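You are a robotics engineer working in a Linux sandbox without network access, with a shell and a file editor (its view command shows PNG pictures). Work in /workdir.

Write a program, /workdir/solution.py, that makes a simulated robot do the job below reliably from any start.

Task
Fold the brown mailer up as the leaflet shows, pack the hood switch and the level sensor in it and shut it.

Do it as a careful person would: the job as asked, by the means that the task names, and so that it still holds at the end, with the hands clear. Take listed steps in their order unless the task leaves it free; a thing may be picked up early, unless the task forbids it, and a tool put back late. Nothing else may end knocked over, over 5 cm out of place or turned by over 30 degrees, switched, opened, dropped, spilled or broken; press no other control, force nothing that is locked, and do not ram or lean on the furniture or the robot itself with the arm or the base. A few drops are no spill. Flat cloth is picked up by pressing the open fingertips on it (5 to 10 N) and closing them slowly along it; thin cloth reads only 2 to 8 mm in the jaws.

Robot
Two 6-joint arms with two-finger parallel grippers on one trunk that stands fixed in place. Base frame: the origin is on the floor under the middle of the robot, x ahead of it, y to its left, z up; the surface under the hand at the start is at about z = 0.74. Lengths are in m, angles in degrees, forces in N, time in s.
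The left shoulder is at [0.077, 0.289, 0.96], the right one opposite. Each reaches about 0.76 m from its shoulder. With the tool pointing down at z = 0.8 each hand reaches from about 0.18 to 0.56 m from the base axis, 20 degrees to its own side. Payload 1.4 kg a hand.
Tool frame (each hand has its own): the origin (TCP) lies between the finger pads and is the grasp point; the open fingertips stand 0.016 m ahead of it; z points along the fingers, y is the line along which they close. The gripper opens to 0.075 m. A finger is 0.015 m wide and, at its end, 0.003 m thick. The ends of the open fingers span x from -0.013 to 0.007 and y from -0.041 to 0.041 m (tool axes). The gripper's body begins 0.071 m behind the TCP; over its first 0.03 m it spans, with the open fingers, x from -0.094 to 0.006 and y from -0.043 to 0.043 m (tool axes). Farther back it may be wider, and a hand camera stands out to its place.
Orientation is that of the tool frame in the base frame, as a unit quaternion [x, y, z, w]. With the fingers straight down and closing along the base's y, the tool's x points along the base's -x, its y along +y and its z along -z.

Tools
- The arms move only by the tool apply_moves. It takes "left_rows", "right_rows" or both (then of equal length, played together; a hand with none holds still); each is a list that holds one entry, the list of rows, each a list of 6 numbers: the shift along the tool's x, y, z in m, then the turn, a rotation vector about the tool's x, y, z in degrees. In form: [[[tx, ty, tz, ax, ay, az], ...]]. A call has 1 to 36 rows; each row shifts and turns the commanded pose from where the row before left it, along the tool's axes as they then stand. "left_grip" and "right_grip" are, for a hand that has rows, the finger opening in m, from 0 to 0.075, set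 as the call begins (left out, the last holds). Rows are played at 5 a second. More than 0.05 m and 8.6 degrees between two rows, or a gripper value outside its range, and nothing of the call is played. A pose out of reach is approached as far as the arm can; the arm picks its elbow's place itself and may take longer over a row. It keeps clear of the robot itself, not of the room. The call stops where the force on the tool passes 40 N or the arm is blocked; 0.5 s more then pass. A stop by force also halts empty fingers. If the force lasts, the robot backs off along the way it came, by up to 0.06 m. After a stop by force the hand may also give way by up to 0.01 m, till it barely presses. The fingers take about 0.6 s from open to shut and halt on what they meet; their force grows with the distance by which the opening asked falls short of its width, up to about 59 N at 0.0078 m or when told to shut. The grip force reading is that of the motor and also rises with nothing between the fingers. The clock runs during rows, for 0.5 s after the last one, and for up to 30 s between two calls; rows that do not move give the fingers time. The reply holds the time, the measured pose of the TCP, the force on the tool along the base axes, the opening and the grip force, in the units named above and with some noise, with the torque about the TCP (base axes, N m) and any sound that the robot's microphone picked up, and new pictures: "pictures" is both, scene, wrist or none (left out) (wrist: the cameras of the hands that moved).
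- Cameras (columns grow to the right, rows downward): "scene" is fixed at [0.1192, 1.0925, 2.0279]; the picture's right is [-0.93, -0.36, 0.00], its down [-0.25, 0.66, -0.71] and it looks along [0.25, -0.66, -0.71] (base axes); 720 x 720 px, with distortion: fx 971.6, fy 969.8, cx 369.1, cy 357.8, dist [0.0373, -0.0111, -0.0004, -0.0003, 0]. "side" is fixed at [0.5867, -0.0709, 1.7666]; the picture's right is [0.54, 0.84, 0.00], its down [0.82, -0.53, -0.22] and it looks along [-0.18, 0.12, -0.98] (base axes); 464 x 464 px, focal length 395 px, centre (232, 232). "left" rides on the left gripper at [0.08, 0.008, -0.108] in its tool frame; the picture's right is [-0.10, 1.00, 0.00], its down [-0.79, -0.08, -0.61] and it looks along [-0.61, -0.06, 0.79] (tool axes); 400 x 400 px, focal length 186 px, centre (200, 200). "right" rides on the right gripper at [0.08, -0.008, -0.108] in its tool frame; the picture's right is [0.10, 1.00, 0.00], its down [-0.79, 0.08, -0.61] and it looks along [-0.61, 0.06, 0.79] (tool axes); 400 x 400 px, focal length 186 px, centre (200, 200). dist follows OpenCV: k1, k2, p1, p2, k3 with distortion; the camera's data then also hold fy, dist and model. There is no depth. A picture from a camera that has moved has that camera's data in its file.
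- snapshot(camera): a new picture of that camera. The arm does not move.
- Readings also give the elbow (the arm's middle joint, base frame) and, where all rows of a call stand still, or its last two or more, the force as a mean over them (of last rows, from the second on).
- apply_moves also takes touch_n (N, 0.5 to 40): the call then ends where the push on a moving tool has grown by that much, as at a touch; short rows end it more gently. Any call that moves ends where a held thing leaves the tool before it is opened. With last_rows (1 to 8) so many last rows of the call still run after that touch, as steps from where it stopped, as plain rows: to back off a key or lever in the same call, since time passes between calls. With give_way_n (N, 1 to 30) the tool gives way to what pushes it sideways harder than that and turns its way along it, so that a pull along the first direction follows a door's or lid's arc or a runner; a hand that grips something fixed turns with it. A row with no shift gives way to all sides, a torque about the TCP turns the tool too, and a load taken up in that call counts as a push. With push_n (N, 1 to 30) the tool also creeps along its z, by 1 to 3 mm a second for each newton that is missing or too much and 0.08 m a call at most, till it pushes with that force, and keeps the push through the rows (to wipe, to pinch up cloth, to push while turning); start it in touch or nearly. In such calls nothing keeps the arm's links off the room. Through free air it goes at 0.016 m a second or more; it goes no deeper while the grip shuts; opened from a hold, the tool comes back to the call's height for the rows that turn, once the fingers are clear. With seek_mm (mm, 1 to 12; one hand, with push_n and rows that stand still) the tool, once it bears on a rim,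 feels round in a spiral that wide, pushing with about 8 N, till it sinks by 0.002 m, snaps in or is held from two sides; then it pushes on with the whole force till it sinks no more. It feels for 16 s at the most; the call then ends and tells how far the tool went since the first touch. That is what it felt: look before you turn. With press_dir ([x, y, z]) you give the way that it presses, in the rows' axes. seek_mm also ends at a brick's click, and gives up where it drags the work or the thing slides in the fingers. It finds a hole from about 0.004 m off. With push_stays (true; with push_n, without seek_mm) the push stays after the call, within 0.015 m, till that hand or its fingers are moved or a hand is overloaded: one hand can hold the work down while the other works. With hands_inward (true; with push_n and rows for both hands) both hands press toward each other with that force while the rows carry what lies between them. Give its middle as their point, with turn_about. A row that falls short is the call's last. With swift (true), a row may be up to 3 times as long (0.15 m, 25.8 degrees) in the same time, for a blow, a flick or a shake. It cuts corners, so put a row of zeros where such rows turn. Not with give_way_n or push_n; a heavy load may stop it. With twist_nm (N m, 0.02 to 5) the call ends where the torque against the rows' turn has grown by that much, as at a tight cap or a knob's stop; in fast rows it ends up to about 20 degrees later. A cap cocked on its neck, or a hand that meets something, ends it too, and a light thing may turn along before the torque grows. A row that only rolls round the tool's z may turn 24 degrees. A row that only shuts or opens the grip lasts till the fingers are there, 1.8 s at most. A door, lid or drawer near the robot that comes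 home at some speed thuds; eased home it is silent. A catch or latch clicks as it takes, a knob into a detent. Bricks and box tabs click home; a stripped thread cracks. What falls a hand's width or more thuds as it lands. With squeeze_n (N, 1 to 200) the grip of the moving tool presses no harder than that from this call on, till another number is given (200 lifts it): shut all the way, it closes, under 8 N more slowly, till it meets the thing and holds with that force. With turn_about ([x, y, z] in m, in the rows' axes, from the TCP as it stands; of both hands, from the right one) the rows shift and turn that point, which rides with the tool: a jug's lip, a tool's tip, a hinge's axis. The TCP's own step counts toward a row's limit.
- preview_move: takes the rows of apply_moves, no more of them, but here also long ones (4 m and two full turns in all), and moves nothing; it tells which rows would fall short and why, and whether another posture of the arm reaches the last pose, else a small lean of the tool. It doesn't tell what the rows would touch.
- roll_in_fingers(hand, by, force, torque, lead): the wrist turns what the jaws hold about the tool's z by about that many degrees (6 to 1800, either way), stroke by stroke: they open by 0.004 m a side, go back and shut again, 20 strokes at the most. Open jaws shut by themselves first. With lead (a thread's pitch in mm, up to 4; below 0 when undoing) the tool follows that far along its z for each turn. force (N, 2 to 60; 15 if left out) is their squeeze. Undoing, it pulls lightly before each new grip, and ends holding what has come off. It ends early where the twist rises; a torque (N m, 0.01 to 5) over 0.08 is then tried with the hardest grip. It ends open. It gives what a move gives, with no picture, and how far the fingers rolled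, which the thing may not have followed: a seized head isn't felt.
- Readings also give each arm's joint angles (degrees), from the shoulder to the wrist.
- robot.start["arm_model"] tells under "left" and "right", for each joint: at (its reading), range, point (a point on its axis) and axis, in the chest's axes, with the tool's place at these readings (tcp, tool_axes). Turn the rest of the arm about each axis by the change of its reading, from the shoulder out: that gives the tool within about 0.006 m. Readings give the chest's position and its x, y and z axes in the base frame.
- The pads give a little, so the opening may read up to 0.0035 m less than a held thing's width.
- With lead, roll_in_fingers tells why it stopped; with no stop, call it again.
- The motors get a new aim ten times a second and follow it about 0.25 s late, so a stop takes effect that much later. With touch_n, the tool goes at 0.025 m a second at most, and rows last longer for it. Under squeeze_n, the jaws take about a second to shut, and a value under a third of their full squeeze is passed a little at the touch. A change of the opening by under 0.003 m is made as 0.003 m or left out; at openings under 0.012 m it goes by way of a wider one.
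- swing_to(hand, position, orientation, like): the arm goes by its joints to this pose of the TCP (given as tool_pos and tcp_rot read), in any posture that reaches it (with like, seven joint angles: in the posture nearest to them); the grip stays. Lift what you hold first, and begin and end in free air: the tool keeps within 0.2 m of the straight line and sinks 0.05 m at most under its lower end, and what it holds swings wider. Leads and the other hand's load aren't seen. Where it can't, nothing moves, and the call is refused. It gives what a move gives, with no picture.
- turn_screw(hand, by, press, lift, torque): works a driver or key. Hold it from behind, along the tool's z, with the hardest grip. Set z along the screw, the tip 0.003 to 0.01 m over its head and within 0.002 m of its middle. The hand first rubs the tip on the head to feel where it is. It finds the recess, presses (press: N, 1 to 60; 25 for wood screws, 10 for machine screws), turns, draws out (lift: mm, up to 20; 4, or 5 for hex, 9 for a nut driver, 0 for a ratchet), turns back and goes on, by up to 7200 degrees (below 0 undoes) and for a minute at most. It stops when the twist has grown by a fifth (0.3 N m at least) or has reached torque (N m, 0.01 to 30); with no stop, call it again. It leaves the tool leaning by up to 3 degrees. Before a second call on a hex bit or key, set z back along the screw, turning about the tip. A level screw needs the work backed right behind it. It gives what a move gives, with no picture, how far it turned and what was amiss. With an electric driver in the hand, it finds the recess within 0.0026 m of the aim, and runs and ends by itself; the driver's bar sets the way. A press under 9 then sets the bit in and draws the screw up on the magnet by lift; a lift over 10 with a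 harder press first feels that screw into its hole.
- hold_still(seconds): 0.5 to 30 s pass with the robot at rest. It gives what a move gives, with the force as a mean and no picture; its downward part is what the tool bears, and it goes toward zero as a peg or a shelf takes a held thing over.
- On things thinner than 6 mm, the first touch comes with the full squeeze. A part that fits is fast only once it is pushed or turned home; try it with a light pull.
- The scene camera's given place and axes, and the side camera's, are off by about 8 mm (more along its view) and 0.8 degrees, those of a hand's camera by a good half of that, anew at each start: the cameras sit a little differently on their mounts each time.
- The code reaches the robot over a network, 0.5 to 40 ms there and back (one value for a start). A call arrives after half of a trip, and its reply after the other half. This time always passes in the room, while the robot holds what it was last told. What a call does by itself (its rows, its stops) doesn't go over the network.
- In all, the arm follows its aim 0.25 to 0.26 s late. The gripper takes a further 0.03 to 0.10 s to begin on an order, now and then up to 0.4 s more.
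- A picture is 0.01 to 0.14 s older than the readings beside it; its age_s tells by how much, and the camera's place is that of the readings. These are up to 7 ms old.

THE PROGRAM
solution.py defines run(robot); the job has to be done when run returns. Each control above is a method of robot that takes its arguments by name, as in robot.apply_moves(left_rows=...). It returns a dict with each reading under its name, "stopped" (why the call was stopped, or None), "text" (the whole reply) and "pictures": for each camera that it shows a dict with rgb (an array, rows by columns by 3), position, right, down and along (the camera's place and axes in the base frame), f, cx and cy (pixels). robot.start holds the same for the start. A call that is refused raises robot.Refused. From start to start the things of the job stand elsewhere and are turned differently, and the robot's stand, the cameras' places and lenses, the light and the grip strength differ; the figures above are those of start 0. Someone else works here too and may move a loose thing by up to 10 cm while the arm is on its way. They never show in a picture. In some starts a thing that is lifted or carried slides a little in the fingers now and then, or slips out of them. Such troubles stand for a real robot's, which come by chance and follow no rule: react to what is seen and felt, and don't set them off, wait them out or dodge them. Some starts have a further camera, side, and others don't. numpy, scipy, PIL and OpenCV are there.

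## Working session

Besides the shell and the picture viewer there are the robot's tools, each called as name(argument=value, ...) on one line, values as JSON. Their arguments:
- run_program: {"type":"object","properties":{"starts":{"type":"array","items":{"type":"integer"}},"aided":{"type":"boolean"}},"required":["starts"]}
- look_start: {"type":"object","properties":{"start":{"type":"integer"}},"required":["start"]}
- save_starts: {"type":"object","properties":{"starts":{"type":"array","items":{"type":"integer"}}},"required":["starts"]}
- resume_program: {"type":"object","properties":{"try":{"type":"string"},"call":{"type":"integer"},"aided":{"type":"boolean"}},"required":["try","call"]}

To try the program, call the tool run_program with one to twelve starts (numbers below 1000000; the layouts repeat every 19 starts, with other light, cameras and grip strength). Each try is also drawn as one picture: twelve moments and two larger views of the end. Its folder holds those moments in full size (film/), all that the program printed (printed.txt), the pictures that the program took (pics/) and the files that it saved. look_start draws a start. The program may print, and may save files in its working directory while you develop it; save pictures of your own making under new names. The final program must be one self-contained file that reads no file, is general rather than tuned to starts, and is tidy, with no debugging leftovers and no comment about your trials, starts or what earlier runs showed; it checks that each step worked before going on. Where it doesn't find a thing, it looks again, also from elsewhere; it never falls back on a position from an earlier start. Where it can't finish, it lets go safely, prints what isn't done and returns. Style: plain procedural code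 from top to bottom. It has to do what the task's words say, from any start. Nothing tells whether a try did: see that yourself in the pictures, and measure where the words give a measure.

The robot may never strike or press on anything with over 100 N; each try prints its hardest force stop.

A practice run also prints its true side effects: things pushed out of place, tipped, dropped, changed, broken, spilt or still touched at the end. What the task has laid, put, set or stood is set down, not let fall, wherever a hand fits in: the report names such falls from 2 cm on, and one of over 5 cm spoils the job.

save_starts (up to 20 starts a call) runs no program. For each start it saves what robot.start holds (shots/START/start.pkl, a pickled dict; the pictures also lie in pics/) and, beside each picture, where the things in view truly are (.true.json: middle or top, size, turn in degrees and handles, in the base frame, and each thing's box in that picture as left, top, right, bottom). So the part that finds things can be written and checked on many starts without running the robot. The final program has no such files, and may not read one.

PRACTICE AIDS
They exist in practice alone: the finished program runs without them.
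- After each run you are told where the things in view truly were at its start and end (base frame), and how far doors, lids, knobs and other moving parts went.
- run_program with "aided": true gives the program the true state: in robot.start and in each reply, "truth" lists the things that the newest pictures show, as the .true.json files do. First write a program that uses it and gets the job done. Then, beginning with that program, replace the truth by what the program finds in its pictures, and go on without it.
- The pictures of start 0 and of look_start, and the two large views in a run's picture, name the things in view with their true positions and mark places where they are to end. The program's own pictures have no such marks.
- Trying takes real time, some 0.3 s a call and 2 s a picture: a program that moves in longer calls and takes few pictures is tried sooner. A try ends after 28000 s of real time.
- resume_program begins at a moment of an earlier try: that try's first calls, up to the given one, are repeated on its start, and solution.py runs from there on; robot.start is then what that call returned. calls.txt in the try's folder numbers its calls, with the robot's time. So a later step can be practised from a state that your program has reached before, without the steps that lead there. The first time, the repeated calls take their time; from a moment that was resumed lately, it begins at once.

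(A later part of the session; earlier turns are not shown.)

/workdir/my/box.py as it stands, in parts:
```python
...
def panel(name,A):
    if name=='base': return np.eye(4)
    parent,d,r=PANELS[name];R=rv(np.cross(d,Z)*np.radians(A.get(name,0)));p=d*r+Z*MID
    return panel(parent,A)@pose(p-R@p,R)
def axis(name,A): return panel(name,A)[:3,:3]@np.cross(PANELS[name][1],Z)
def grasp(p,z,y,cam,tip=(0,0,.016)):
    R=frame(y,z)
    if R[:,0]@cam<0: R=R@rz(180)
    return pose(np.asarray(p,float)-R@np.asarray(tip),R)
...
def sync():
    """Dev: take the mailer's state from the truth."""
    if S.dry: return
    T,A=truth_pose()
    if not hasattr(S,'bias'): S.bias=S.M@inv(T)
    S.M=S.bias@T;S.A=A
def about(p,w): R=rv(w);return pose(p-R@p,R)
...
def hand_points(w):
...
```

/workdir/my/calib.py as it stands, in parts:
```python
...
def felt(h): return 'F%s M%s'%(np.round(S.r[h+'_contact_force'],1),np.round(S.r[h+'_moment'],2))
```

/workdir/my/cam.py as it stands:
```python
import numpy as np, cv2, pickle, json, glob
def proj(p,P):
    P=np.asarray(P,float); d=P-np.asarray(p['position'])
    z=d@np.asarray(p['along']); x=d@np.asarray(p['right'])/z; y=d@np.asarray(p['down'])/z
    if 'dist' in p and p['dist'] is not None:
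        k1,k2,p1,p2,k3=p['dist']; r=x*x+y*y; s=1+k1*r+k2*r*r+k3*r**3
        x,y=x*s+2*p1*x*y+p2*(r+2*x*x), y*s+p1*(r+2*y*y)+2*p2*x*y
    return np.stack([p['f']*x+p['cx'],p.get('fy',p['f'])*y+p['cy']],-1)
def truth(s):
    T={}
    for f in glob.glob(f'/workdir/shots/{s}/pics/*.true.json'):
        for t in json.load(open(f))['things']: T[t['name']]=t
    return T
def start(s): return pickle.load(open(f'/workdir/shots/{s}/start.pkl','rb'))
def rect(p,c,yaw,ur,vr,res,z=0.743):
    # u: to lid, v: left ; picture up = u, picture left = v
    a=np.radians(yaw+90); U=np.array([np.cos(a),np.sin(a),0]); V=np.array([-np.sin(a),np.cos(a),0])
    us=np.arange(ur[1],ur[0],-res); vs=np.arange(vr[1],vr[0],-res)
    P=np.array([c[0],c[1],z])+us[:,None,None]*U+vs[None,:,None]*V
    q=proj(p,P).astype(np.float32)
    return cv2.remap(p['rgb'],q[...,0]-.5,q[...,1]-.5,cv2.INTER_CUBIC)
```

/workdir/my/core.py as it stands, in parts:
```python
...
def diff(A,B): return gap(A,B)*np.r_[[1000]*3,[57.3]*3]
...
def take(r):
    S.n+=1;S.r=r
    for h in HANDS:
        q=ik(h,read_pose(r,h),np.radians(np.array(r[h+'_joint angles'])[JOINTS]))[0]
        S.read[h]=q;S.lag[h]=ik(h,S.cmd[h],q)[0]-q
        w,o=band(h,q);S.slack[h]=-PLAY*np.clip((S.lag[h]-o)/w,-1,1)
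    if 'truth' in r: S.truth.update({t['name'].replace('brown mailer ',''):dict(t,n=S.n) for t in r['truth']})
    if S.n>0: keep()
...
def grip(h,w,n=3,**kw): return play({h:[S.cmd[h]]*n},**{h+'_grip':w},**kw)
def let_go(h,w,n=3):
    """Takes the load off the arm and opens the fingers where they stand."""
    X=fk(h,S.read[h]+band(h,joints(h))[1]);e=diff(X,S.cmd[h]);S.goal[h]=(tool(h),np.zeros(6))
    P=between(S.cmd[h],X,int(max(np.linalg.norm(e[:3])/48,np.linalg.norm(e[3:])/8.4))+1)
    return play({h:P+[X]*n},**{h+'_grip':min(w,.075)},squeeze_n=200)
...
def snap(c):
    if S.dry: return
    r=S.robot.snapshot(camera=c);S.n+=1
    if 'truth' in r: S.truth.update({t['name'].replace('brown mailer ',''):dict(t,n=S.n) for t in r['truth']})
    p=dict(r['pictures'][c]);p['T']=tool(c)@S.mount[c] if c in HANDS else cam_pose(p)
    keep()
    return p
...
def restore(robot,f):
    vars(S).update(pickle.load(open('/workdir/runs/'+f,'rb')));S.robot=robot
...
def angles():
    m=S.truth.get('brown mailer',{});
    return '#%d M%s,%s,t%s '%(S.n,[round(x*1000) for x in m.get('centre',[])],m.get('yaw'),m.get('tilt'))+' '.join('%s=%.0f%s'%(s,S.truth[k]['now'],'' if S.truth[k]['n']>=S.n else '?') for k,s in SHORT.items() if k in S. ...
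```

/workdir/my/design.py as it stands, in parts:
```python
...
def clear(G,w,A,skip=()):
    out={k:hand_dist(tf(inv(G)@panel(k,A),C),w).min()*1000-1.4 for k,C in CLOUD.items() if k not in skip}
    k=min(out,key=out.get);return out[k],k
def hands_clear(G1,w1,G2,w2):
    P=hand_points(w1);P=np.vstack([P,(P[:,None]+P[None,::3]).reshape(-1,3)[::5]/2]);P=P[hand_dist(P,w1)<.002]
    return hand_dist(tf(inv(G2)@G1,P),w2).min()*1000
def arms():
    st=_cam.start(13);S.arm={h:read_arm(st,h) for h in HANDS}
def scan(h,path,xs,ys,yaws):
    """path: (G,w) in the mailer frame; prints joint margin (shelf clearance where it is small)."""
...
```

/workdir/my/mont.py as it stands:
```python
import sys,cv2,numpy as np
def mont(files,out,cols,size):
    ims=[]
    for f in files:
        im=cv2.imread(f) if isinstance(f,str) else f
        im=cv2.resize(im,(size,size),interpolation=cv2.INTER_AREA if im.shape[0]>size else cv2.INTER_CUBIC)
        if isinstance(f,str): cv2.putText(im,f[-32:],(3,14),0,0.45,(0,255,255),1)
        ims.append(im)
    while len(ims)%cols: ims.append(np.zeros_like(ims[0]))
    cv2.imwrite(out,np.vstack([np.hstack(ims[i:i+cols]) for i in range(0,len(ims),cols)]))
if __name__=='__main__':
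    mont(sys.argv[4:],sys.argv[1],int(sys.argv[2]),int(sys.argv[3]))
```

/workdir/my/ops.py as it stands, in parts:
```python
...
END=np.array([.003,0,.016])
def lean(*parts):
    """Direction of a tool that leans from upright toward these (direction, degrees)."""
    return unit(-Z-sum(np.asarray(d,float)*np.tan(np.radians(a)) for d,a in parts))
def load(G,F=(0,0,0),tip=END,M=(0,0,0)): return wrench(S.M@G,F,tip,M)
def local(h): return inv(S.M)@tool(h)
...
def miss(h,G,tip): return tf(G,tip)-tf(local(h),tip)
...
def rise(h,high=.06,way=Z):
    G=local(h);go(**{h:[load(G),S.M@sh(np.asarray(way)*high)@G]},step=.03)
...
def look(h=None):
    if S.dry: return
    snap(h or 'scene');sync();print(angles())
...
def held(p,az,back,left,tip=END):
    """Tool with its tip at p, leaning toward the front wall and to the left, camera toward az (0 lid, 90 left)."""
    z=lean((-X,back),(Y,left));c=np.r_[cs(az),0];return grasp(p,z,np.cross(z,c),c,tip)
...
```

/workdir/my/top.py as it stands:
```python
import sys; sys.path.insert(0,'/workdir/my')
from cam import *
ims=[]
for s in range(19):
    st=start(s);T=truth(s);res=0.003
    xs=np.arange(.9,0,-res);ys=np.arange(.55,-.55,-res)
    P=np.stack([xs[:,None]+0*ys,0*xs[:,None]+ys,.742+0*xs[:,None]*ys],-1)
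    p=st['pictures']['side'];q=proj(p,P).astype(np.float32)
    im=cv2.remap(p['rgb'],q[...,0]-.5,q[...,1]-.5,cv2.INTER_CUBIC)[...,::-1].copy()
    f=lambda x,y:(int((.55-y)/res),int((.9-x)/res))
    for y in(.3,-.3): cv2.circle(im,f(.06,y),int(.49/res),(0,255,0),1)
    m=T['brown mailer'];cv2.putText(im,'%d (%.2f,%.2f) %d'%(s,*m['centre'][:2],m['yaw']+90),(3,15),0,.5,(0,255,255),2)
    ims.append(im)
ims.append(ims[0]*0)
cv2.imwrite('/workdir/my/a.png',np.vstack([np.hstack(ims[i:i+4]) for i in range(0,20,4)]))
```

```bash
cd /workdir; cat > my/an1.py <<'E'
import sys; sys.path.insert(0,'/workdir/my')
from ops import *
arms()
def G_(pt,t,s): return grasp(np.r_[pt[0],pt[1]*s,MID],-X-s*Y*np.tan(np.radians(t)),Z,s*Y)
for t in(40,50,60):
  for pt in((.076,.106),(.072,.112)):
    G=G_(pt,t,1);out=[]
    for a0,st in((25,40),(25,50),(25,60),(35,50),(35,60)):
        T=lambda a: panel('back',{'back':a})@G
        mid=sh(tf(T(a0),END)-tf(T(st),END))@T(st)
        c=[clear(mid@sh(-Z*b),.03,{'back':a0}) for b in(0,.01,.02,.03,.045)]
        k=min(c);P=tf(mid,hand_points(.03))
        out.append('%d/%d: %.0f %s low%.0f'%(a0,st,k[0],k[1][-4:],P[:,2].min()*1000))
    print(t,pt,out)
for t in(45,55):
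  G=G_((.076,.106),t,-1)
  for rng in((45,50),(60,65),(90,100),(135,145)):
    print('t',t,rng);scan('right',[(panel('back',{'back':a})@G,.01) for a in rng],(.26,.32,.38),(0.0,.06,.12),(-15,0,15))
E
python3 my/an1.py
```

```text
40 (0.076, 0.106) ['25/40: -11 wing low-0', '25/50: -9 wing low3', '25/60: -1 wing low7', '35/50: -11 wing low7', '35/60: -9 wing low11']
40 (0.072, 0.112) ['25/40: -10 wing low-2', '25/50: -7 wing low2', '25/60: -1  ear low6', '35/50: -10 wing low5', '35/60: -7 wing low9']
50 (0.076, 0.106) ['25/40: -4 wing low-7', '25/50: -5 wing low-5', '25/60: -1  ear low-2', '35/50: -4 wing low-1', '35/60: -5 wing low2']
50 (0.072, 0.112) ['25/40: 2 wing low-9', '25/50: 1 wing low-6', '25/60: -1  ear low-3', '35/50: 2 wing low-3', '35/60: 1 wing low-0']
60 (0.076, 0.106) ['25/40: 7  ear low-23', '25/50: 3  ear low-24', '25/60: -0  ear low-24', '35/50: 7  ear low-21', '35/60: 3  ear low-20']
60 (0.072, 0.112) ['25/40: 7  ear low-25', '25/50: 3  ear low-26', '25/60: -0  ear low-26', '35/50: 7  ear low-23', '35/60: 3  ear low-23']
t 45 (45, 50)
x0.26 |y+0.00  30   21  -29  |y+0.06  28   30  -31  |y+0.12  29   28  -91 
x0.32 |y+0.00  30    5  -99  |y+0.06  28   11  -99  |y+0.12  28   16  -90 
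x0.38 |y+0.00  22  -99  -99  |y+0.06  28  -72  -79  |y+0.12  28  -41  -87 
t 45 (60, 65)
x0.26 |y+0.00  36   37   20  |y+0.06  37   36   24  |y+0.12  41   36   27 
x0.32 |y+0.00  36   31    3  |y+0.06  37   36    4  |y+0.12  39   36  -99 
x0.38 |y+0.00  36   15  -92  |y+0.06  36   21  -74  |y+0.12  38   25  -49 
t 45 (90, 100)
x0.26 |y+0.00   9   23   37  |y+0.06  17   28   44  |y+0.12  27   36   47 
x0.32 |y+0.00  22   37   32  |y+0.06  28   41   43  |y+0.12  37   49   46 
x0.38 |y+0.00  36   45   29  |y+0.06  41   47   39  |y+0.12  49   50   45 
t 45 (135, 145)
x0.26 |y+0.00 -99s -99s -99s |y+0.06 -43s -99s -73s |y+0.12  11s -21s  -6s
x0.32 |y+0.00 -99s -99s   4  |y+0.06 -40s -56s   5  |y+0.12   9s   3s  11 
x0.38 |y+0.00 -74s  -9   21  |y+0.06   0s   4   19  |y+0.12  13s  12   22 
t 55 (45, 50)
x0.26 |y+0.00  22   26  -10  |y+0.06  23   23    3  |y+0.12  26   22    7 
x0.32 |y+0.00  23   12  -99  |y+0.06  22   24  -78  |y+0.12  25   22  -54 
x0.38 |y+0.00  23  -99  -99  |y+0.06  22  -29  -99  |y+0.12  23   -1  -85 
t 55 (60, 65)
x0.26 |y+0.00  28   29   21  |y+0.06  32   28   29  |y+0.12  36   29   28 
x0.32 |y+0.00  28   29    4  |y+0.06  30   28   10  |y+0.12  34   28   15 
x0.38 |y+0.00  28   22  -86  |y+0.06  29   28  -49  |y+0.12  33   28  -31 
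t 55 (90, 100)
x0.26 |y+0.00   4   20   30  |y+0.06  10   23   35  |y+0.12  20   31   37 
x0.32 |y+0.00  17   35   26  |y+0.06  22   37   34  |y+0.12  30   43   36 
x0.38 |y+0.00  32   34   22  |y+0.06  35   37   33  |y+0.12  42   41   35 
t 55 (135, 145)
x0.26 |y+0.00 -99s -99s -65  |y+0.06 -99s -99s -85  |y+0.12 -67s -99s -41 
x0.32 |y+0.00 -99s -99   12  |y+0.06 -99s -99    5  |y+0.12 -51s -46    7 
x0.38 |y+0.00 -99  -19   22  |y+0.06 -81  -11   21  |y+0.12  -9    4   20 
```

```bash
cd /workdir; cat > solution.py <<'E'
import sys; sys.path.insert(0,'/workdir/my')
from ops import *
def run(robot):
    restore(robot,'029_start13/st/115.pkl');sync();print(angles(),S.M[:3,3])
    A=dict(S.A);A['front']=136
    G=grasp([-.075,.045,MID],X-Y*np.tan(np.radians(25)),Z,Y)
    L=local('left');print('L vs plan',diff(L,panel('front',A)@G).round(1))
    pt=[-.094,-.055,0]
    def P(a): return held(tf(panel('front',{'front':a}),pt),-110,18,-25)
    def F(a,k=1): 
        m=.0105*(.45*a+5)/.045;t=np.radians(min(18,180-a));return k*m/np.cos(np.radians(180-a)-t)*np.array([np.sin(t),0,-np.cos(t)])
    print('hands',hands_clear(P(136),0,L,.003),F(136),F(175))
    n=panel('front',A)[:3,2]
    go(right=S.M@sh(-n*.05+Z*.03)@P(136),right_grip=0,step=.04,turn=8,rest=0)
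    go(right=S.M@sh(-n*.002)@P(136),step=.012)
    go(right=[load(P(137),F(136,.2)),load(P(140),F(140,.5))],step=.003);print(angles(),(miss('right',P(140),END)*1000).round(1))
    L=local('left');go(left=load(L),right=load(P(143),F(143)),step=.003);print(angles(),(miss('right',P(143),END)*1000).round(1));snap('scene')
    let_go('left',.008);print(angles())
    L=local('left');go(left=S.M@L@sh(-Z*.05),step=.012);print(angles(),(miss('right',P(143),END)*1000).round(1))
    rise('left')
    for a in(150,160,170,176):
        go(right=load(P(a),F(a)),step=.003);print(a,angles(),(miss('right',P(a),END)*1000).round(1))
    go(right=load(P(176),F(176,1.3)),step=.003);print(angles());snap('scene')
    go(right=[load(P(a),F(176,(a-100)/76)) for a in(165,150,135,120,105)]+[load(sh([-.015,0,0])@P(95))],step=.006);print(angles())
    rise('right');look()
if __name__=='__main__': dry(run)
E
python3 solution.py
```

```text
#115 M[383, 21, 741],-83.0,t0 F=136 B=25 lfe=-2 rfe=-2 lw=25 [0.3825 0.0147 0.7399]
L vs plan [-9.3  2.4 -7.5  1.   1.   0.4]
hands 29.2883264463867 [  5.3108   0.     -16.3448] [  1.7032   0.     -19.4673]
#115 M[383, 21, 741],-83.0,t0 F=136 B=25 lfe=-2 rfe=-2 lw=25 [0. 0. 0.]
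#115 M[383, 21, 741],-83.0,t0 F=136 B=25 lfe=-2 rfe=-2 lw=25 [0. 0. 0.]
#115 M[383, 21, 741],-83.0,t0 F=136 B=25 lfe=-2 rfe=-2 lw=25
STUCK IK left 0.0148 [ 21.  70.  51.  88.  48. -64.]
left margins [148.  49.  53.   0.  44.  55.] shelf 172
right margins [131.  86.  49.  27.  77.  81.] shelf 64
```

```bash
cd /workdir; python3 - <<'E'
s=open('solution.py').read()
s=s.replace("L=local('left');go(left=S.M@L@sh(-Z*.05),step=.012)","L=local('left');Bp=panel('front',{'front':140});go(left=S.M@Bp@grasp([-.112,.085,MID],X-Y*np.tan(np.radians(42)),Z,Y),step=.012)")
s=s.replace("    rise('left')\n","    rise('left',.08,[-.6,.6,.6])\n")
open('solution.py','w').write(s)
E
python3 solution.py | tail -3
```

```text
#115 M[383, 21, 741],-83.0,t0 F=136 B=25 lfe=-2 rfe=-2 lw=25
left margins [148.  51.  63.   7.  33.  44.] shelf 139
right margins [130.  85.  44.  27.  76.  80.] shelf 64
```

resume_program(try="runs/029_start13", call=115, aided=true)

```text
start 13: the program ran to its end; ended at 224 s after 17 calls; force stops 0; side effects: none; picture: runs/030_start13/film.png
truly, at the start (base frame, m): brown mailer middle [0.34, -0.037, 0.741], turned -93.0 degrees; hood switch middle [0.396, 0.359, 0.748], turned -58.0 degrees; brown mailer inside top [0.344, -0.037, 0.743], turned -93.0 degrees; level sensor middle [0.442, -0.24, 0.748], turned -94.0 degrees; brown mailer right wall top middle [0.332, -0.184, 0.741], turned to -0.0 degrees (shut 90.0, open 0.0); brown mailer right outer wall middle [0.334, -0.153, 0.741], turned to -0.0 degrees (shut 90.0, open 0.0); brown mailer right inner wall middle [0.331, -0.214, 0.741], turned to -0.0 degrees (shut 90.0, open 0.0); brown mailer right back ear middle [0.409, -0.147, 0.741], turned to 0.0 degrees (shut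 90.0, open 0.0); brown mailer right front ear middle [0.259, -0.139, 0.741], turned to -0.0 degrees (shut 90.0, open 0.0); brown mailer right lid wing middle [0.486, -0.142, 0.741], turned to 0.0 degrees (shut 90.0, open 0.0); brown mailer back wall middle [0.417, -0.041, 0.741], turned to -0.0 degrees (shut 90.0, open 0.0); brown mailer left front ear middle [0.271, 0.073, 0.741], turned to -0.0 degrees (shut 90.0, open 0.0); brown mailer front wall middle [0.264, -0.033, 0.741], turned to 0.0 degrees (shut 90.0, open 0.0); brown mailer left outer wall middle [0.346, 0.079, 0.741], turned to -0.0 degrees (shut 90.0, open 0.0); brown mailer left wall top middle [0.348, 0.11, 0.741], turned to -0.0 degrees (shut 90.0, open 0.0); brown mailer left inner wall middle [0.349, 0.139, 0.741], turned to -0.0 degrees (shut 90.0, open 0.0)
truly, at the end (base frame, m): brown mailer middle [0.384, 0.014, 0.753], turned -83.0 degrees; hood switch middle [0.396, 0.359, 0.748], turned -58.0 degrees; brown mailer inside top [0.389, 0.015, 0.753], turned -83.0 degrees; level sensor middle [0.442, -0.24, 0.748], turned -94.0 degrees; brown mailer left front ear middle [0.32, 0.108, 0.793], turned to -38.1 degrees (shut 90.0, open 0.0); brown mailer right front ear middle [0.346, -0.093, 0.793], turned to -38.1 degrees (shut 90.0, open 0.0); brown mailer left wall top middle [0.366, 0.16, 0.753], turned to 0.0 degrees (shut 90.0, open 0.0); brown mailer front wall middle [0.345, 0.009, 0.79], turned to 95.0 degrees (shut 90.0, open 0.0); brown mailer left inner wall middle [0.362, 0.19, 0.753], turned to -0.0 degrees (shut 90.0, open 0.0); brown mailer left outer wall middle [0.37, 0.129, 0.753], turned to 0.0 degrees (shut 90.0, open 0.0); brown mailer right outer wall middle [0.399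, -0.101, 0.753], turned to 0.0 degrees (shut 90.0, open 0.0); brown mailer left back ear middle [0.443, 0.129, 0.747], turned to 0.1 degrees (shut 90.0, open 0.0); brown mailer right wall top middle [0.403, -0.131, 0.753], turned to 0.0 degrees (shut 90.0, open 0.0); brown mailer right inner wall middle [0.407, -0.161, 0.753], turned to -0.0 degrees (shut 90.0, open 0.0); brown mailer right back ear middle [0.471, -0.082, 0.747], turned to 0.0 degrees (shut 90.0, open 0.0); brown mailer back wall middle [0.459, 0.024, 0.747], turned to 24.5 degrees (shut 90.0, open 0.0)
truly, parts that move: brown mailer right wall top turns from 90 (shut) to 0 (open) degrees: -0 at the start, -0 to 0.1 on the way, 0 at the end; brown mailer right outer wall turns from 90 (shut) to 0 (open) degrees: -0 at the start, -0 to 1 on the way, 0 at the end; brown mailer right inner wall turns from 90 (shut) to 0 (open) degrees: -0 at the start, -0 to -0 on the way, -0 at the end; brown mailer right back ear turns from 90 (shut) to 0 (open) degrees: 0 at the start, 0 to 0 on the way, 0 at the end; brown mailer right front ear turns from 90 (shut) to 0 (open) degrees: -0 at the start, -76.4 to -0 on the way, -38.1 at the end; brown mailer right lid wing turns from 90 (shut) to 0 (open) degrees: 0 at the start, 0 to 0 on the way, 0 at the end; brown mailer back wall turns from 90 (shut) to 0 (open) degrees: -0 at the start, -0 to 24.7 on the way, 24.5 at the end; brown mailer left front ear turns from 90 (shut) to 0 (open) degrees: -0 at the start, -76.4 to -0 on the way, -38.1 at the end
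#115 M[383, 21, 741],-83.0,t0 F=136 B=25 lfe=-2 rfe=-2 lw=25 [0.3828 0.0171 0.7399]
L vs plan [-8.9  0.6 -7.5  1.   1.  -0.7]
hands 27.212786680824134 [  5.3108   0.     -16.3448] [  1.7032   0.     -19.4673]
#118 M[383, 22, 741],-82.0,t0 F=138 B=25 lfe=-3 rfe=-3 lw=25? [ 0.1 -0.7 -1.2]
#119 M[386, 23, 741],-82.0,t0 F=138 B=25 lfe=-4 rfe=-4 lw=25? [-0.7 -0.8 -0.7]
#121 M[386, 23, 741],-82.0,t0 F=142 B=25 lfe=-11 rfe=-11 lw=25?
#122 M[386, 23, 741],-82.0,t0 F=146 B=25 lfe=-19 rfe=-19 lw=25? [-4.3 -1.   3.2]
150 #124 M[386, 23, 741],-82.0,t0 F=148 B=25 lfe=-25 rfe=-25 lw=25? [-1.7 -0.9  0.7]
160 #125 M[399, 28, 741],-77.0,t0 F=149 B=25 lfe=-29 rfe=-29 lw=25? [-16.5  -3.6  -5.6]
170 #126 M[399, 28, 741],-77.0,t0 F=152 B=25 lfe=-39 rfe=-39 lw=25? [-10.6  -3.3  -8. ]
176 #127 M[399, 28, 741],-77.0,t0 F=159 B=25 lfe=-63 rfe=-63 lw=25? [-9.4 -2.6 -6.1]
#128 M[399, 28, 741],-77.0,t0 F=162 B=25 lfe=-76 rfe=-76 lw=25?
#130 M[384, 14, 753],-83.0,t13 F=95 B=24 lfe=-38 rfe=-38 lw=25?
#132 M[384, 14, 753],-83.0,t13 F=95 B=24 lfe=-38 rfe=-38 lw=25?
```

```bash
cd /workdir; python3 my/mont.py my/a.png 3 500 runs/030_start13/pics/*scene.png; ls runs/030_start13/pics; cat > solution.py <<'E'
import sys; sys.path.insert(0,'/workdir/my')
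from ops import *
def run(robot):
    restore(robot,'029_start13/st/115.pkl');sync();h='left'
    L=local(h);A=dict(S.A)
    if not S.dry:
        for i in range(2): take(robot.hold_still(seconds=20));snap(h);print(angles())
    G=inv(panel('front',A))@L;T=lambda a: panel('front',{'front':a})@G
    tip=tf(inv(T(0)),[-.049,.045,MID]);ax=axis('front',A)
    for b in(120,105,95,85):
        m=.69*(b-85)/51
        go(left=load(T(b),-6*Z*(1+m),tip,ax*m));print(b,angles(),felt(h))
    let_go(h,.03);print(angles())
    go(left=S.M@T(85)@sh(-Z*.06),step=.015);print(angles())
    if not S.dry:
        for i in range(2): take(robot.hold_still(seconds=10));snap(h);print(angles())
if __name__=='__main__': dry(run)
E
python3 solution.py | tail -2
```

```text
154_scene.json
154_scene.png
164_scene.json
164_scene.png
167_scene.json
167_scene.png
STUCK IK left 0.0791 [ 24.  86.  34.  88.  42. -65.]Traceback (most recent call last):
  File "/workdir/solution.py", line 17, in <module>
    if __name__=='__main__': dry(run)
                             ~~~^^^^^
  File "/workdir/my/box.py", line 28, in dry
    if len(Q): L=S.arm[h]['lim'];print(h,'margins',np.degrees(np.minimum(Q-L[:,0],L[:,1]-Q).min(0)).round(),'shelf',round(min(shelf(T,w) for k,T,w in S.cmds if k==h)*1000))
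                                                                                                                          ~~~^^^^^^^^^^^^^^^^^^^^^^^^^^^^^^^^^^^^^^^^
ValueError: min() iterable argument is empty
```

View /workdir/my/a.png

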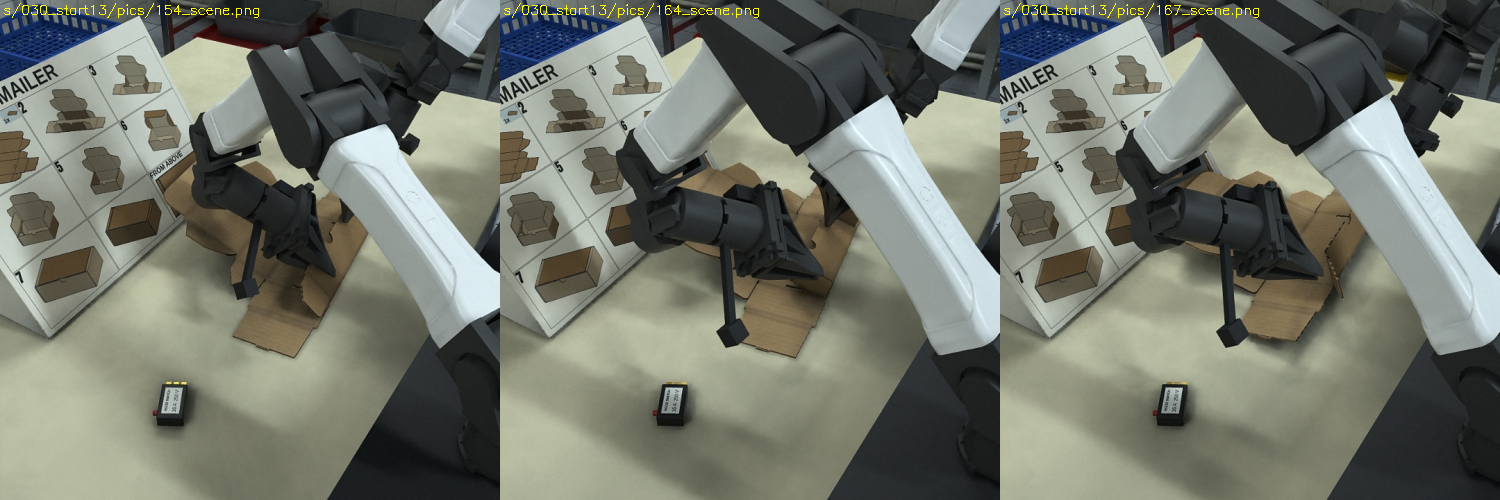

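resume_program(try="runs/029_start13", call=115, aided=true)

```text
start 13: the program ran to its end; ended at 268 s after 14 calls; force stops 0; side effects: none; picture: runs/031_start13/film.png
truly, at the start (base frame, m): brown mailer middle [0.34, -0.037, 0.741], turned -93.0 degrees; hood switch middle [0.396, 0.359, 0.748], turned -58.0 degrees; brown mailer inside top [0.344, -0.037, 0.743], turned -93.0 degrees; level sensor middle [0.442, -0.24, 0.748], turned -94.0 degrees; brown mailer right wall top middle [0.332, -0.184, 0.741], turned to -0.0 degrees (shut 90.0, open 0.0); brown mailer right outer wall middle [0.334, -0.153, 0.741], turned to -0.0 degrees (shut 90.0, open 0.0); brown mailer right inner wall middle [0.331, -0.214, 0.741], turned to -0.0 degrees (shut 90.0, open 0.0); brown mailer right back ear middle [0.409, -0.147, 0.741], turned to 0.0 degrees (shut 90.0, open 0.0); brown mailer right front ear middle [0.259, -0.139, 0.741], turned to -0.0 degrees (shut 90.0, open 0.0); brown mailer right lid wing middle [0.486, -0.142, 0.741], turned to 0.0 degrees (shut 90.0, open 0.0); brown mailer back wall middle [0.417, -0.041, 0.741], turned to -0.0 degrees (shut 90.0, open 0.0); brown mailer left front ear middle [0.271, 0.073, 0.741], turned to -0.0 degrees (shut 90.0, open 0.0); brown mailer front wall middle [0.264, -0.033, 0.741], turned to 0.0 degrees (shut 90.0, open 0.0); brown mailer left outer wall middle [0.346, 0.079, 0.741], turned to -0.0 degrees (shut 90.0, open 0.0); brown mailer left wall top middle [0.348, 0.11, 0.741], turned to -0.0 degrees (shut 90.0, open 0.0); brown mailer left inner wall middle [0.349, 0.139, 0.741], turned to -0.0 degrees (shut 90.0, open 0.0)
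truly, at the end (base frame, m): brown mailer middle [0.374, 0.026, 0.757], turned -83.0 degrees; hood switch middle [0.396, 0.359, 0.748], turned -58.0 degrees; brown mailer inside top [0.378, 0.026, 0.757], turned -83.0 degrees; level sensor middle [0.442, -0.24, 0.748], turned -94.0 degrees; brown mailer left front ear middle [0.318, 0.126, 0.798], turned to -1.3 degrees (shut 90.0, open 0.0); brown mailer front wall middle [0.332, 0.021, 0.799], turned to 81.2 degrees (shut 90.0, open 0.0); brown mailer left outer wall middle [0.359, 0.141, 0.757], turned to 0.0 degrees (shut 90.0, open 0.0); brown mailer left wall top middle [0.356, 0.172, 0.757], turned to 0.0 degrees (shut 90.0, open 0.0); brown mailer left inner wall middle [0.352, 0.201, 0.757], turned to -0.0 degrees (shut 90.0, open 0.0); brown mailer left back ear middle [0.432, 0.14, 0.745], turned to 0.1 degrees (shut 90.0, open 0.0); brown mailer back wall middle [0.447, 0.035, 0.745], turned to 24.7 degrees (shut 90.0, open 0.0); brown mailer right front ear middle [0.344, -0.085, 0.798], turned to -1.3 degrees (shut 90.0, open 0.0); brown mailer right outer wall middle [0.388, -0.089, 0.757], turned to 0.0 degrees (shut 90.0, open 0.0); brown mailer left lid wing middle [0.508, 0.138, 0.762], turned to 24.9 degrees (shut 90.0, open 0.0); brown mailer lid middle [0.521, 0.044, 0.754], turned to -0.3 degrees (shut 90.0, open 0.0); brown mailer right back ear middle [0.459, -0.07, 0.745], turned to 0.0 degrees (shut 90.0, open 0.0)
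truly, parts that move: brown mailer right wall top turns from 90 (shut) to 0 (open) degrees: -0 at the start, -0 to -0 on the way, -0 at the end; brown mailer right outer wall turns from 90 (shut) to 0 (open) degrees: -0 at the start, -0 to -0 on the way, 0 at the end; brown mailer right inner wall turns from 90 (shut) to 0 (open) degrees: -0 at the start, -0 to -0 on the way, -0 at the end; brown mailer right back ear turns from 90 (shut) to 0 (open) degrees: 0 at the start, 0 to 0 on the way, 0 at the end; brown mailer right front ear turns from 90 (shut) to 0 (open) degrees: -0 at the start, -2.4 to -0 on the way, -1.3 at the end; brown mailer right lid wing turns from 90 (shut) to 0 (open) degrees: 0 at the start, 0 to 0 on the way, 0 at the end; brown mailer back wall turns from 90 (shut) to 0 (open) degrees: -0 at the start, -0 to 24.7 on the way, 24.7 at the end; brown mailer left front ear turns from 90 (shut) to 0 (open) degrees: -0 at the start, -2.4 to -0 on the way, -1.3 at the end
#117 M[383, 21, 741],-83.0,t0 F=136 B=25 lfe=-2 rfe=-2 lw=25
#119 M[383, 21, 741],-83.0,t0 F=136 B=25 lfe=-2 rfe=-2 lw=25
120 #120 M[371, 25, 741],-83.0,t0 F=123 B=25 lfe=-1 rfe=-1 lw=25 F[ 8.  -0.7  3.3] M[-0.48  0.13 -0.12]
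105 #121 M[371, 25, 741],-83.0,t0 F=108 B=25 lfe=-1 rfe=-1 lw=25 F[ 6.5 -0.3  3.9] M[-0.49  0.09 -0.18]
95 #122 M[371, 25, 741],-83.0,t0 F=98 B=25 lfe=-1 rfe=-1 lw=25 F[ 6.2 -1.6  4.5] M[-0.17  0.13 -0.19]
85 #123 M[371, 25, 741],-83.0,t0 F=88 B=25 lfe=-1 rfe=-1 lw=25 F[ 4.2 -0.7  6.8] M[-0.3   0.16 -0.28]
#124 M[371, 25, 742],-83.0,t0 F=81 B=25 lfe=-1 rfe=-1 lw=25
#125 M[374, 26, 757],-83.0,t18 F=81 B=25 lfe=-1 rfe=-1 lw=25
#127 M[374, 26, 757],-83.0,t18 F=81 B=25 lfe=-1 rfe=-1 lw=25
#129 M[374, 26, 757],-83.0,t18 F=81 B=25 lfe=-1 rfe=-1 lw=25
```

```bash
cd /workdir; cat > solution.py <<'E'
import sys; sys.path.insert(0,'/workdir/my')
from ops import *
def run(robot):
    restore(robot,'029_start13/st/115.pkl');sync();h='left'
    L=local(h);A=dict(S.A)
    G=inv(panel('front',A))@L@sh(-Z*.008);T=lambda a: panel('front',{'front':a})@G
    tip=tf(inv(T(0)),[-.049,.045,MID]);ax=axis('front',A);rest=72
    def F(b): m=.0105*max(0,b-rest);return load(T(b),-6*Z*(1+m),tip,ax*m)
    for t in(4,10,30,60,120):
        t0=S.r['time_s']
        while t>0: take(robot.hold_still(seconds=min(t,30)));t-=30
        go(left=[F(b) for b in np.linspace(128,rest+3,8)])
        let_go(h,.02);a=angles();rest=S.truth['front wall']['now'];print('held',round(S.r['time_s']-t0),'rest',rest,a)
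        grip(h,0,n=7,squeeze_n=35)
        go(left=[F(b) for b in np.linspace(rest+6,131,8)]);print(angles())
E
```

```text
(no output)
```

resume_program(try="runs/029_start13", call=115, aided=true)

```text
start 13: the program ran to its end; ended at 485 s after 29 calls; force stops 0; side effects: returns box is still touched; returns box front is still touched; returns box does not stay where it was left; picture: runs/032_start13/film.png
truly, at the start (base frame, m): brown mailer middle [0.34, -0.037, 0.741], turned -93.0 degrees; hood switch middle [0.396, 0.359, 0.748], turned -58.0 degrees; brown mailer inside top [0.344, -0.037, 0.743], turned -93.0 degrees; level sensor middle [0.442, -0.24, 0.748], turned -94.0 degrees; brown mailer right wall top middle [0.332, -0.184, 0.741], turned to -0.0 degrees (shut 90.0, open 0.0); brown mailer right outer wall middle [0.334, -0.153, 0.741], turned to -0.0 degrees (shut 90.0, open 0.0); brown mailer right inner wall middle [0.331, -0.214, 0.741], turned to -0.0 degrees (shut 90.0, open 0.0); brown mailer right back ear middle [0.409, -0.147, 0.741], turned to 0.0 degrees (shut 90.0, open 0.0); brown mailer right front ear middle [0.259, -0.139, 0.741], turned to -0.0 degrees (shut 90.0, open 0.0); brown mailer right lid wing middle [0.486, -0.142, 0.741], turned to 0.0 degrees (shut 90.0, open 0.0); brown mailer back wall middle [0.417, -0.041, 0.741], turned to -0.0 degrees (shut 90.0, open 0.0); brown mailer left front ear middle [0.271, 0.073, 0.741], turned to -0.0 degrees (shut 90.0, open 0.0); brown mailer front wall middle [0.264, -0.033, 0.741], turned to 0.0 degrees (shut 90.0, open 0.0); brown mailer left outer wall middle [0.346, 0.079, 0.741], turned to -0.0 degrees (shut 90.0, open 0.0); brown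 mailer left wall top middle [0.348, 0.11, 0.741], turned to -0.0 degrees (shut 90.0, open 0.0); brown mailer left inner wall middle [0.349, 0.139, 0.741], turned to -0.0 degrees (shut 90.0, open 0.0)
truly, at the end (base frame, m): brown mailer middle [0.393, 0.03, 0.754], turned -80.0 degrees; hood switch middle [0.396, 0.359, 0.748], turned -58.0 degrees; brown mailer inside top [0.397, 0.03, 0.754], turned -80.0 degrees; level sensor middle [0.442, -0.24, 0.748], turned -94.0 degrees; brown mailer left front ear middle [0.344, 0.129, 0.787], turned to -1.4 degrees (shut 90.0, open 0.0); brown mailer front wall middle [0.363, 0.025, 0.787], turned to 114.2 degrees (shut 90.0, open 0.0); brown mailer left outer wall middle [0.374, 0.144, 0.755], turned to 2.3 degrees (shut 90.0, open 0.0); brown mailer left wall top middle [0.369, 0.175, 0.756], turned to 0.0 degrees (shut 90.0, open 0.0); brown mailer left back ear middle [0.447, 0.146, 0.748], turned to 0.1 degrees (shut 90.0, open 0.0); brown mailer back wall middle [0.466, 0.042, 0.749], turned to 29.4 degrees (shut 90.0, open 0.0); brown mailer left inner wall middle [0.364, 0.204, 0.757], turned to -0.0 degrees (shut 90.0, open 0.0); brown mailer right front ear middle [0.38, -0.08, 0.787], turned to -1.2 degrees (shut 90.0, open 0.0); brown mailer right outer wall middle [0.413, -0.085, 0.755], turned to 2.3 degrees (shut 90.0, open 0.0); brown mailer left lid wing middle [0.52, 0.148, 0.776], turned to 24.9 degrees (shut 90.0, open 0.0); brown mailer lid middle [0.537, 0.054, 0.768], turned to 0.3 degrees (shut 90.0, open 0.0); brown mailer right back ear middle [0.482, -0.063, 0.748], turned to 0.0 degrees (shut 90.0, open 0.0)
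truly, parts that move: brown mailer right wall top turns from 90 (shut) to 0 (open) degrees: -0 at the start, -0 to -0 on the way, -0 at the end; brown mailer right outer wall turns from 90 (shut) to 0 (open) degrees: -0 at the start, -0 to 2.3 on the way, 2.3 at the end; brown mailer right inner wall turns from 90 (shut) to 0 (open) degrees: -0 at the start, -0 to -0 on the way, -0 at the end; brown mailer right back ear turns from 90 (shut) to 0 (open) degrees: 0 at the start, 0 to 0 on the way, 0 at the end; brown mailer right front ear turns from 90 (shut) to 0 (open) degrees: -0 at the start, -2.4 to -0 on the way, -1.2 at the end; brown mailer right lid wing turns from 90 (shut) to 0 (open) degrees: 0 at the start, 0 to 0 on the way, 0 at the end; brown mailer back wall turns from 90 (shut) to 0 (open) degrees: -0 at the start, -0 to 29.4 on the way, 29.4 at the end; brown mailer left front ear turns from 90 (shut) to 0 (open) degrees: -0 at the start, -2.4 to -0 on the way, -1.4 at the end
held 10 rest 78.3 #118 M[367, 31, 742],-82.0,t0 F=78 B=25 lfe=-1 rfe=-1 lw=25
#120 M[376, 28, 741],-82.0,t0 F=134 B=25 lfe=-1 rfe=-1 lw=25
held 16 rest 78.5 #123 M[370, 32, 742],-82.0,t0 F=78 B=25 lfe=-1 rfe=-1 lw=25
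#125 M[378, 27, 741],-82.0,t0 F=134 B=25 lfe=-1 rfe=-1 lid=-0 lw=25
held 36 rest 78.8 #128 M[368, 32, 742],-83.0,t0 F=79 B=25 lfe=-1 rfe=-1 lid=-0 lw=25
#130 M[378, 28, 741],-82.0,t0 F=134 B=25 lfe=-1 rfe=-1 lid=-0 lw=25
held 66 rest 78.8 #134 M[366, 32, 742],-83.0,t0 F=79 B=25 lfe=-1 rfe=-1 lid=-0 lw=25
#136 M[387, 28, 741],-82.0,t0 F=132 B=25 lfe=-1 rfe=-1 lid=-0 lw=25
held 127 rest 78.8 #142 M[361, 35, 744],-82.0,t3 F=79 B=25 lfe=-1 rfe=-1 ro=1 lid=-0 lw=25
#144 M[393, 30, 754],-80.0,t15 F=114 B=29 lfe=-1 rfe=-1 lo=2 ro=2 lw=25
```

```bash
cd /workdir; python3 my/top.py
```

```text
(no output)
```

View /workdir/my/a.png

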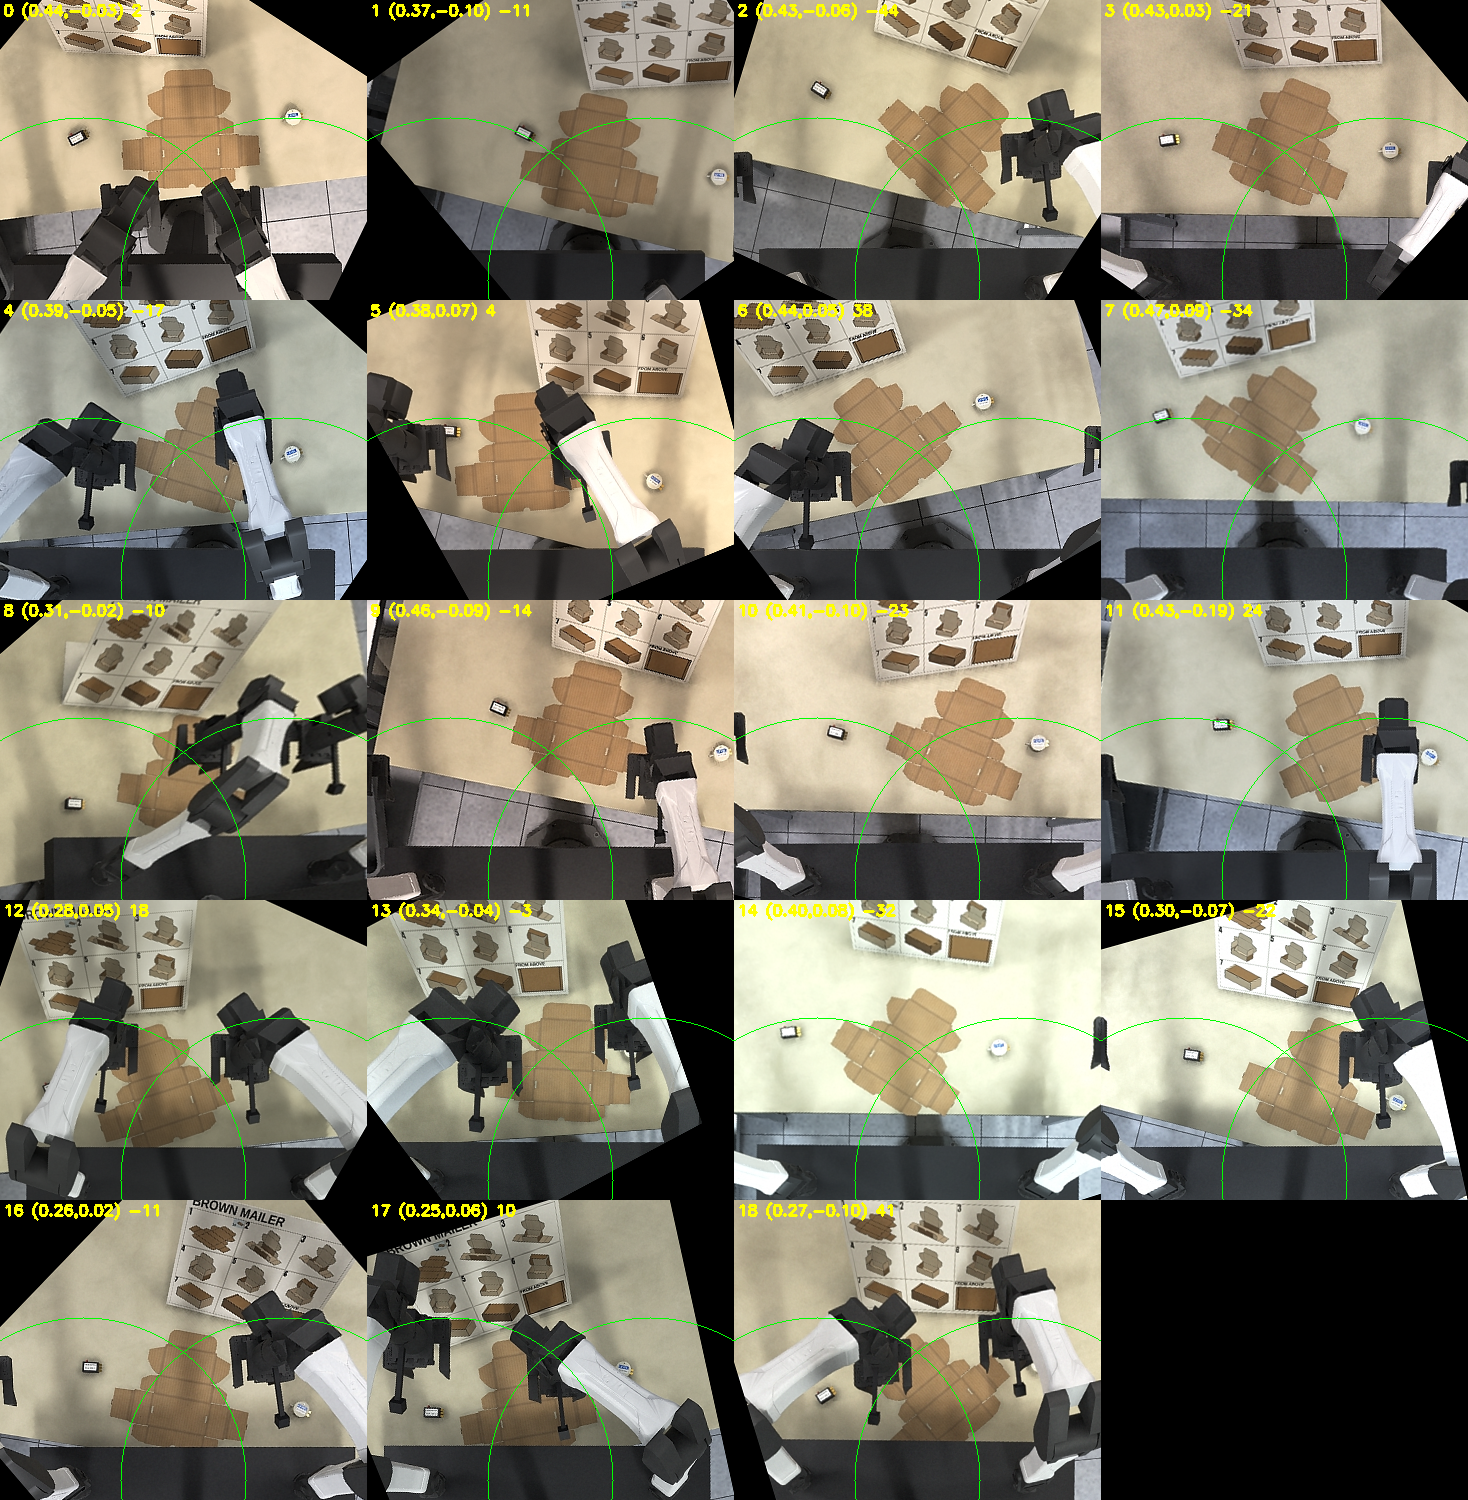

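```bash
cd /workdir; cat > my/an1.py <<'E'
import sys; sys.path.insert(0,'/workdir/my')
from ops import *
arms()
def bitepath(name,v,cam,t,tops=(-2,15,32)):
    parent,d,r=PANELS[name];k=np.cross(d,Z);p=d*(r-.01)+Y*v+Z*.002
    G=grasp(p+d*.035,lean((Y,t)),d,cam*Y,(.004,0,.016))
    return [(about(p,k*np.radians(a))@G,.07) for a in tops]
def earG(name,t,pt=(.072,.112)):
    d=PANELS[name][1];return grasp(d*pt[0]+Y*pt[1]+Z*MID,-d-Y*np.tan(np.radians(t)),Z,Y)
def pinch(name,t,rng): return [(panel(name,{name:a})@earG(name,t),.01) for a in rng]
ys=(-.12,-.06,0,.06);yaws=(-15,0,15,30)
print('back bite cam out t15');scan('left',bitepath('back',.092,1,15),(.25,.31,.37),ys,yaws)
print('back bite cam in t5');scan('left',bitepath('back',.092,-1,5),(.25,.31,.37),ys,yaws)
print('back pinch start');scan('left',pinch('back',43,(55,70,90)),(.25,.31,.37),ys,yaws)
print('back pinch end');scan('left',pinch('back',43,(110,130,148)),(.37,.40,.43),ys,yaws)
print('front bite v.04');scan('left',bitepath('front',.05,1,15),(.37,.40,.43),ys,yaws)
print('front pinch');scan('left',pinch('front',43,(55,90,120,148)),(.37,.40,.43),ys,yaws)
for t in(35,40,43,46):
  for pt in((.072,.112),(.074,.116)):
    G=earG('front',t,pt);out=[]
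    for a in(110,120,130,140,148):
        T=panel('front',{'front':a})@G;c,k=clear(T,.003,{'front':a,'back':88},('front','left front ear'));P=tf(T,hand_points(.003))
        out.append('%d: %.0f %s low %.0f'%(a,c,k[-5:],P[:,2].min()*1000))
    print(t,pt,out)
E
python3 my/an1.py
```

```text
back bite cam out t15
x0.25 |y-0.12  48   55   58   54s |y-0.06  42   40   42   46s |y+0.00  30   27   28   33s |y+0.06  20   16   16   19s
x0.31 |y-0.12  37   49   58   56  |y-0.06  44   49   49   53  |y+0.00  40   37   36   39  |y+0.06  32   27   25   27 
x0.37 |y-0.12 -99   37   49   58  |y-0.06  32   44   55   60  |y+0.00  38   48   47   48  |y+0.06  36   40   37   37 
back bite cam in t5
x0.25 |y-0.12 -13  -83  -99  -99s |y-0.06   3  -60  -99  -99s |y+0.00  11  -27  -99  -99s |y+0.06  18    5  -63  -99s
x0.31 |y-0.12   3  -55  -99  -99  |y-0.06   9  -31  -99  -99  |y+0.00  17    0  -73  -99  |y+0.06  26   11  -31  -99 
x0.37 |y-0.12   7  -32  -99  -99  |y-0.06  14   -9  -78  -99  |y+0.00  21    5  -48  -99  |y+0.06  29   14  -12  -87 
back pinch start
x0.25 |y-0.12  18   35   30   23s |y-0.06  17   35   21   12s |y+0.00  14   31   15    3s |y+0.06  11   28   14  -10s
x0.31 |y-0.12 -56   35   36   32  |y-0.06 -37   31   33   22  |y+0.00 -23   24   29   15  |y+0.06 -32   17   28   12 
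x0.37 |y-0.12 -99   14   35   41  |y-0.06 -94   12   35   34  |y+0.00 -99    7   36   29  |y+0.06 -99    1   28   26 
back pinch end
x0.37 |y-0.12  15    6    9s  26s |y-0.06  11  -17  -25s  11s |y+0.00  12  -61  -99s -40s |y+0.06  16  -66  -99s -99s
x0.40 |y-0.12  21   11   12   26s |y-0.06  18    3   -1   11s |y+0.00  20  -10  -71  -27s |y+0.06  15   -8  -99  -99s
x0.43 |y-0.12  27   16   15   26  |y-0.06  25   10    5   13  |y+0.00  26    6  -28   -8  |y+0.06  15    7  -68  -89 
front bite v.04
x0.37 |y-0.12 -17   13   32   50  |y-0.06   6   21   38   54  |y+0.00  13   25   39   53  |y+0.06  17   27   39   48 
x0.40 |y-0.12 -43  -36   24   43  |y-0.06 -30   13   31   48  |y+0.00   6   19   33   49  |y+0.06  11   21   33   48 
x0.43 |y-0.12 -61  -26    6   34  |y-0.06 -99    1   22   41  |y+0.00 -24   11   26   43  |y+0.06   3   14   27   42 
front pinch
x0.37 |y-0.12 -99    4   21s  28s |y-0.06 -99   -1   16s  23s |y+0.00 -99  -23    4s  13s |y+0.06 -99  -47  -32s   0s
x0.40 |y-0.12 -99  -67   21   26s |y-0.06 -99  -99   19   22s |y+0.00 -99  -99    8   15s |y+0.06 -99  -99   -2    3s
x0.43 |y-0.12 -99  -90   21   25  |y-0.06 -99  -99   23   22  |y+0.00 -99  -99   13   19  |y+0.06 -99  -99    2    7 
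35 (0.072, 0.112) ['110: 5  wing low 26', '120: -13  wing low 23', '130: -17  wing low 18', '140: -17  wing low 14', '148: -15  wing low 10']
35 (0.074, 0.116) ['110: 5  wing low 28', '120: -16  wing low 24', '130: -18  wing low 20', '140: -17  wing low 15', '148: -12  wing low 11']
40 (0.072, 0.112) ['110: 6  wing low 25', '120: -15  wing low 22', '130: -18  wing low 18', '140: -17  wing low 13', '148: -11  wing low 6']
40 (0.074, 0.116) ['110: 6  wing low 27', '120: -16  wing low 23', '130: -17  wing low 19', '140: -17  wing low 14', '148: -9  wing low 7']
43 (0.072, 0.112) ['110: 6  wing low 25', '120: -14  wing low 21', '130: -16  wing low 15', '140: -15  wing low 8', '148: -9  wing low 2']
43 (0.074, 0.116) ['110: 7  wing low 26', '120: -12  wing low 23', '130: -13  wing low 16', '140: -13  wing low 9', '148: -6  wing low 3']
46 (0.072, 0.112) ['110: 7  wing low 20', '120: -11  wing low 15', '130: -11  wing low 9', '140: -11  wing low 3', '148: -6  wing low -2']
46 (0.074, 0.116) ['110: 7  wing low 22', '120: -8  wing low 17', '130: -8  wing low 10', '140: -9  wing low 4', '148: -5 k ear low -1']
```

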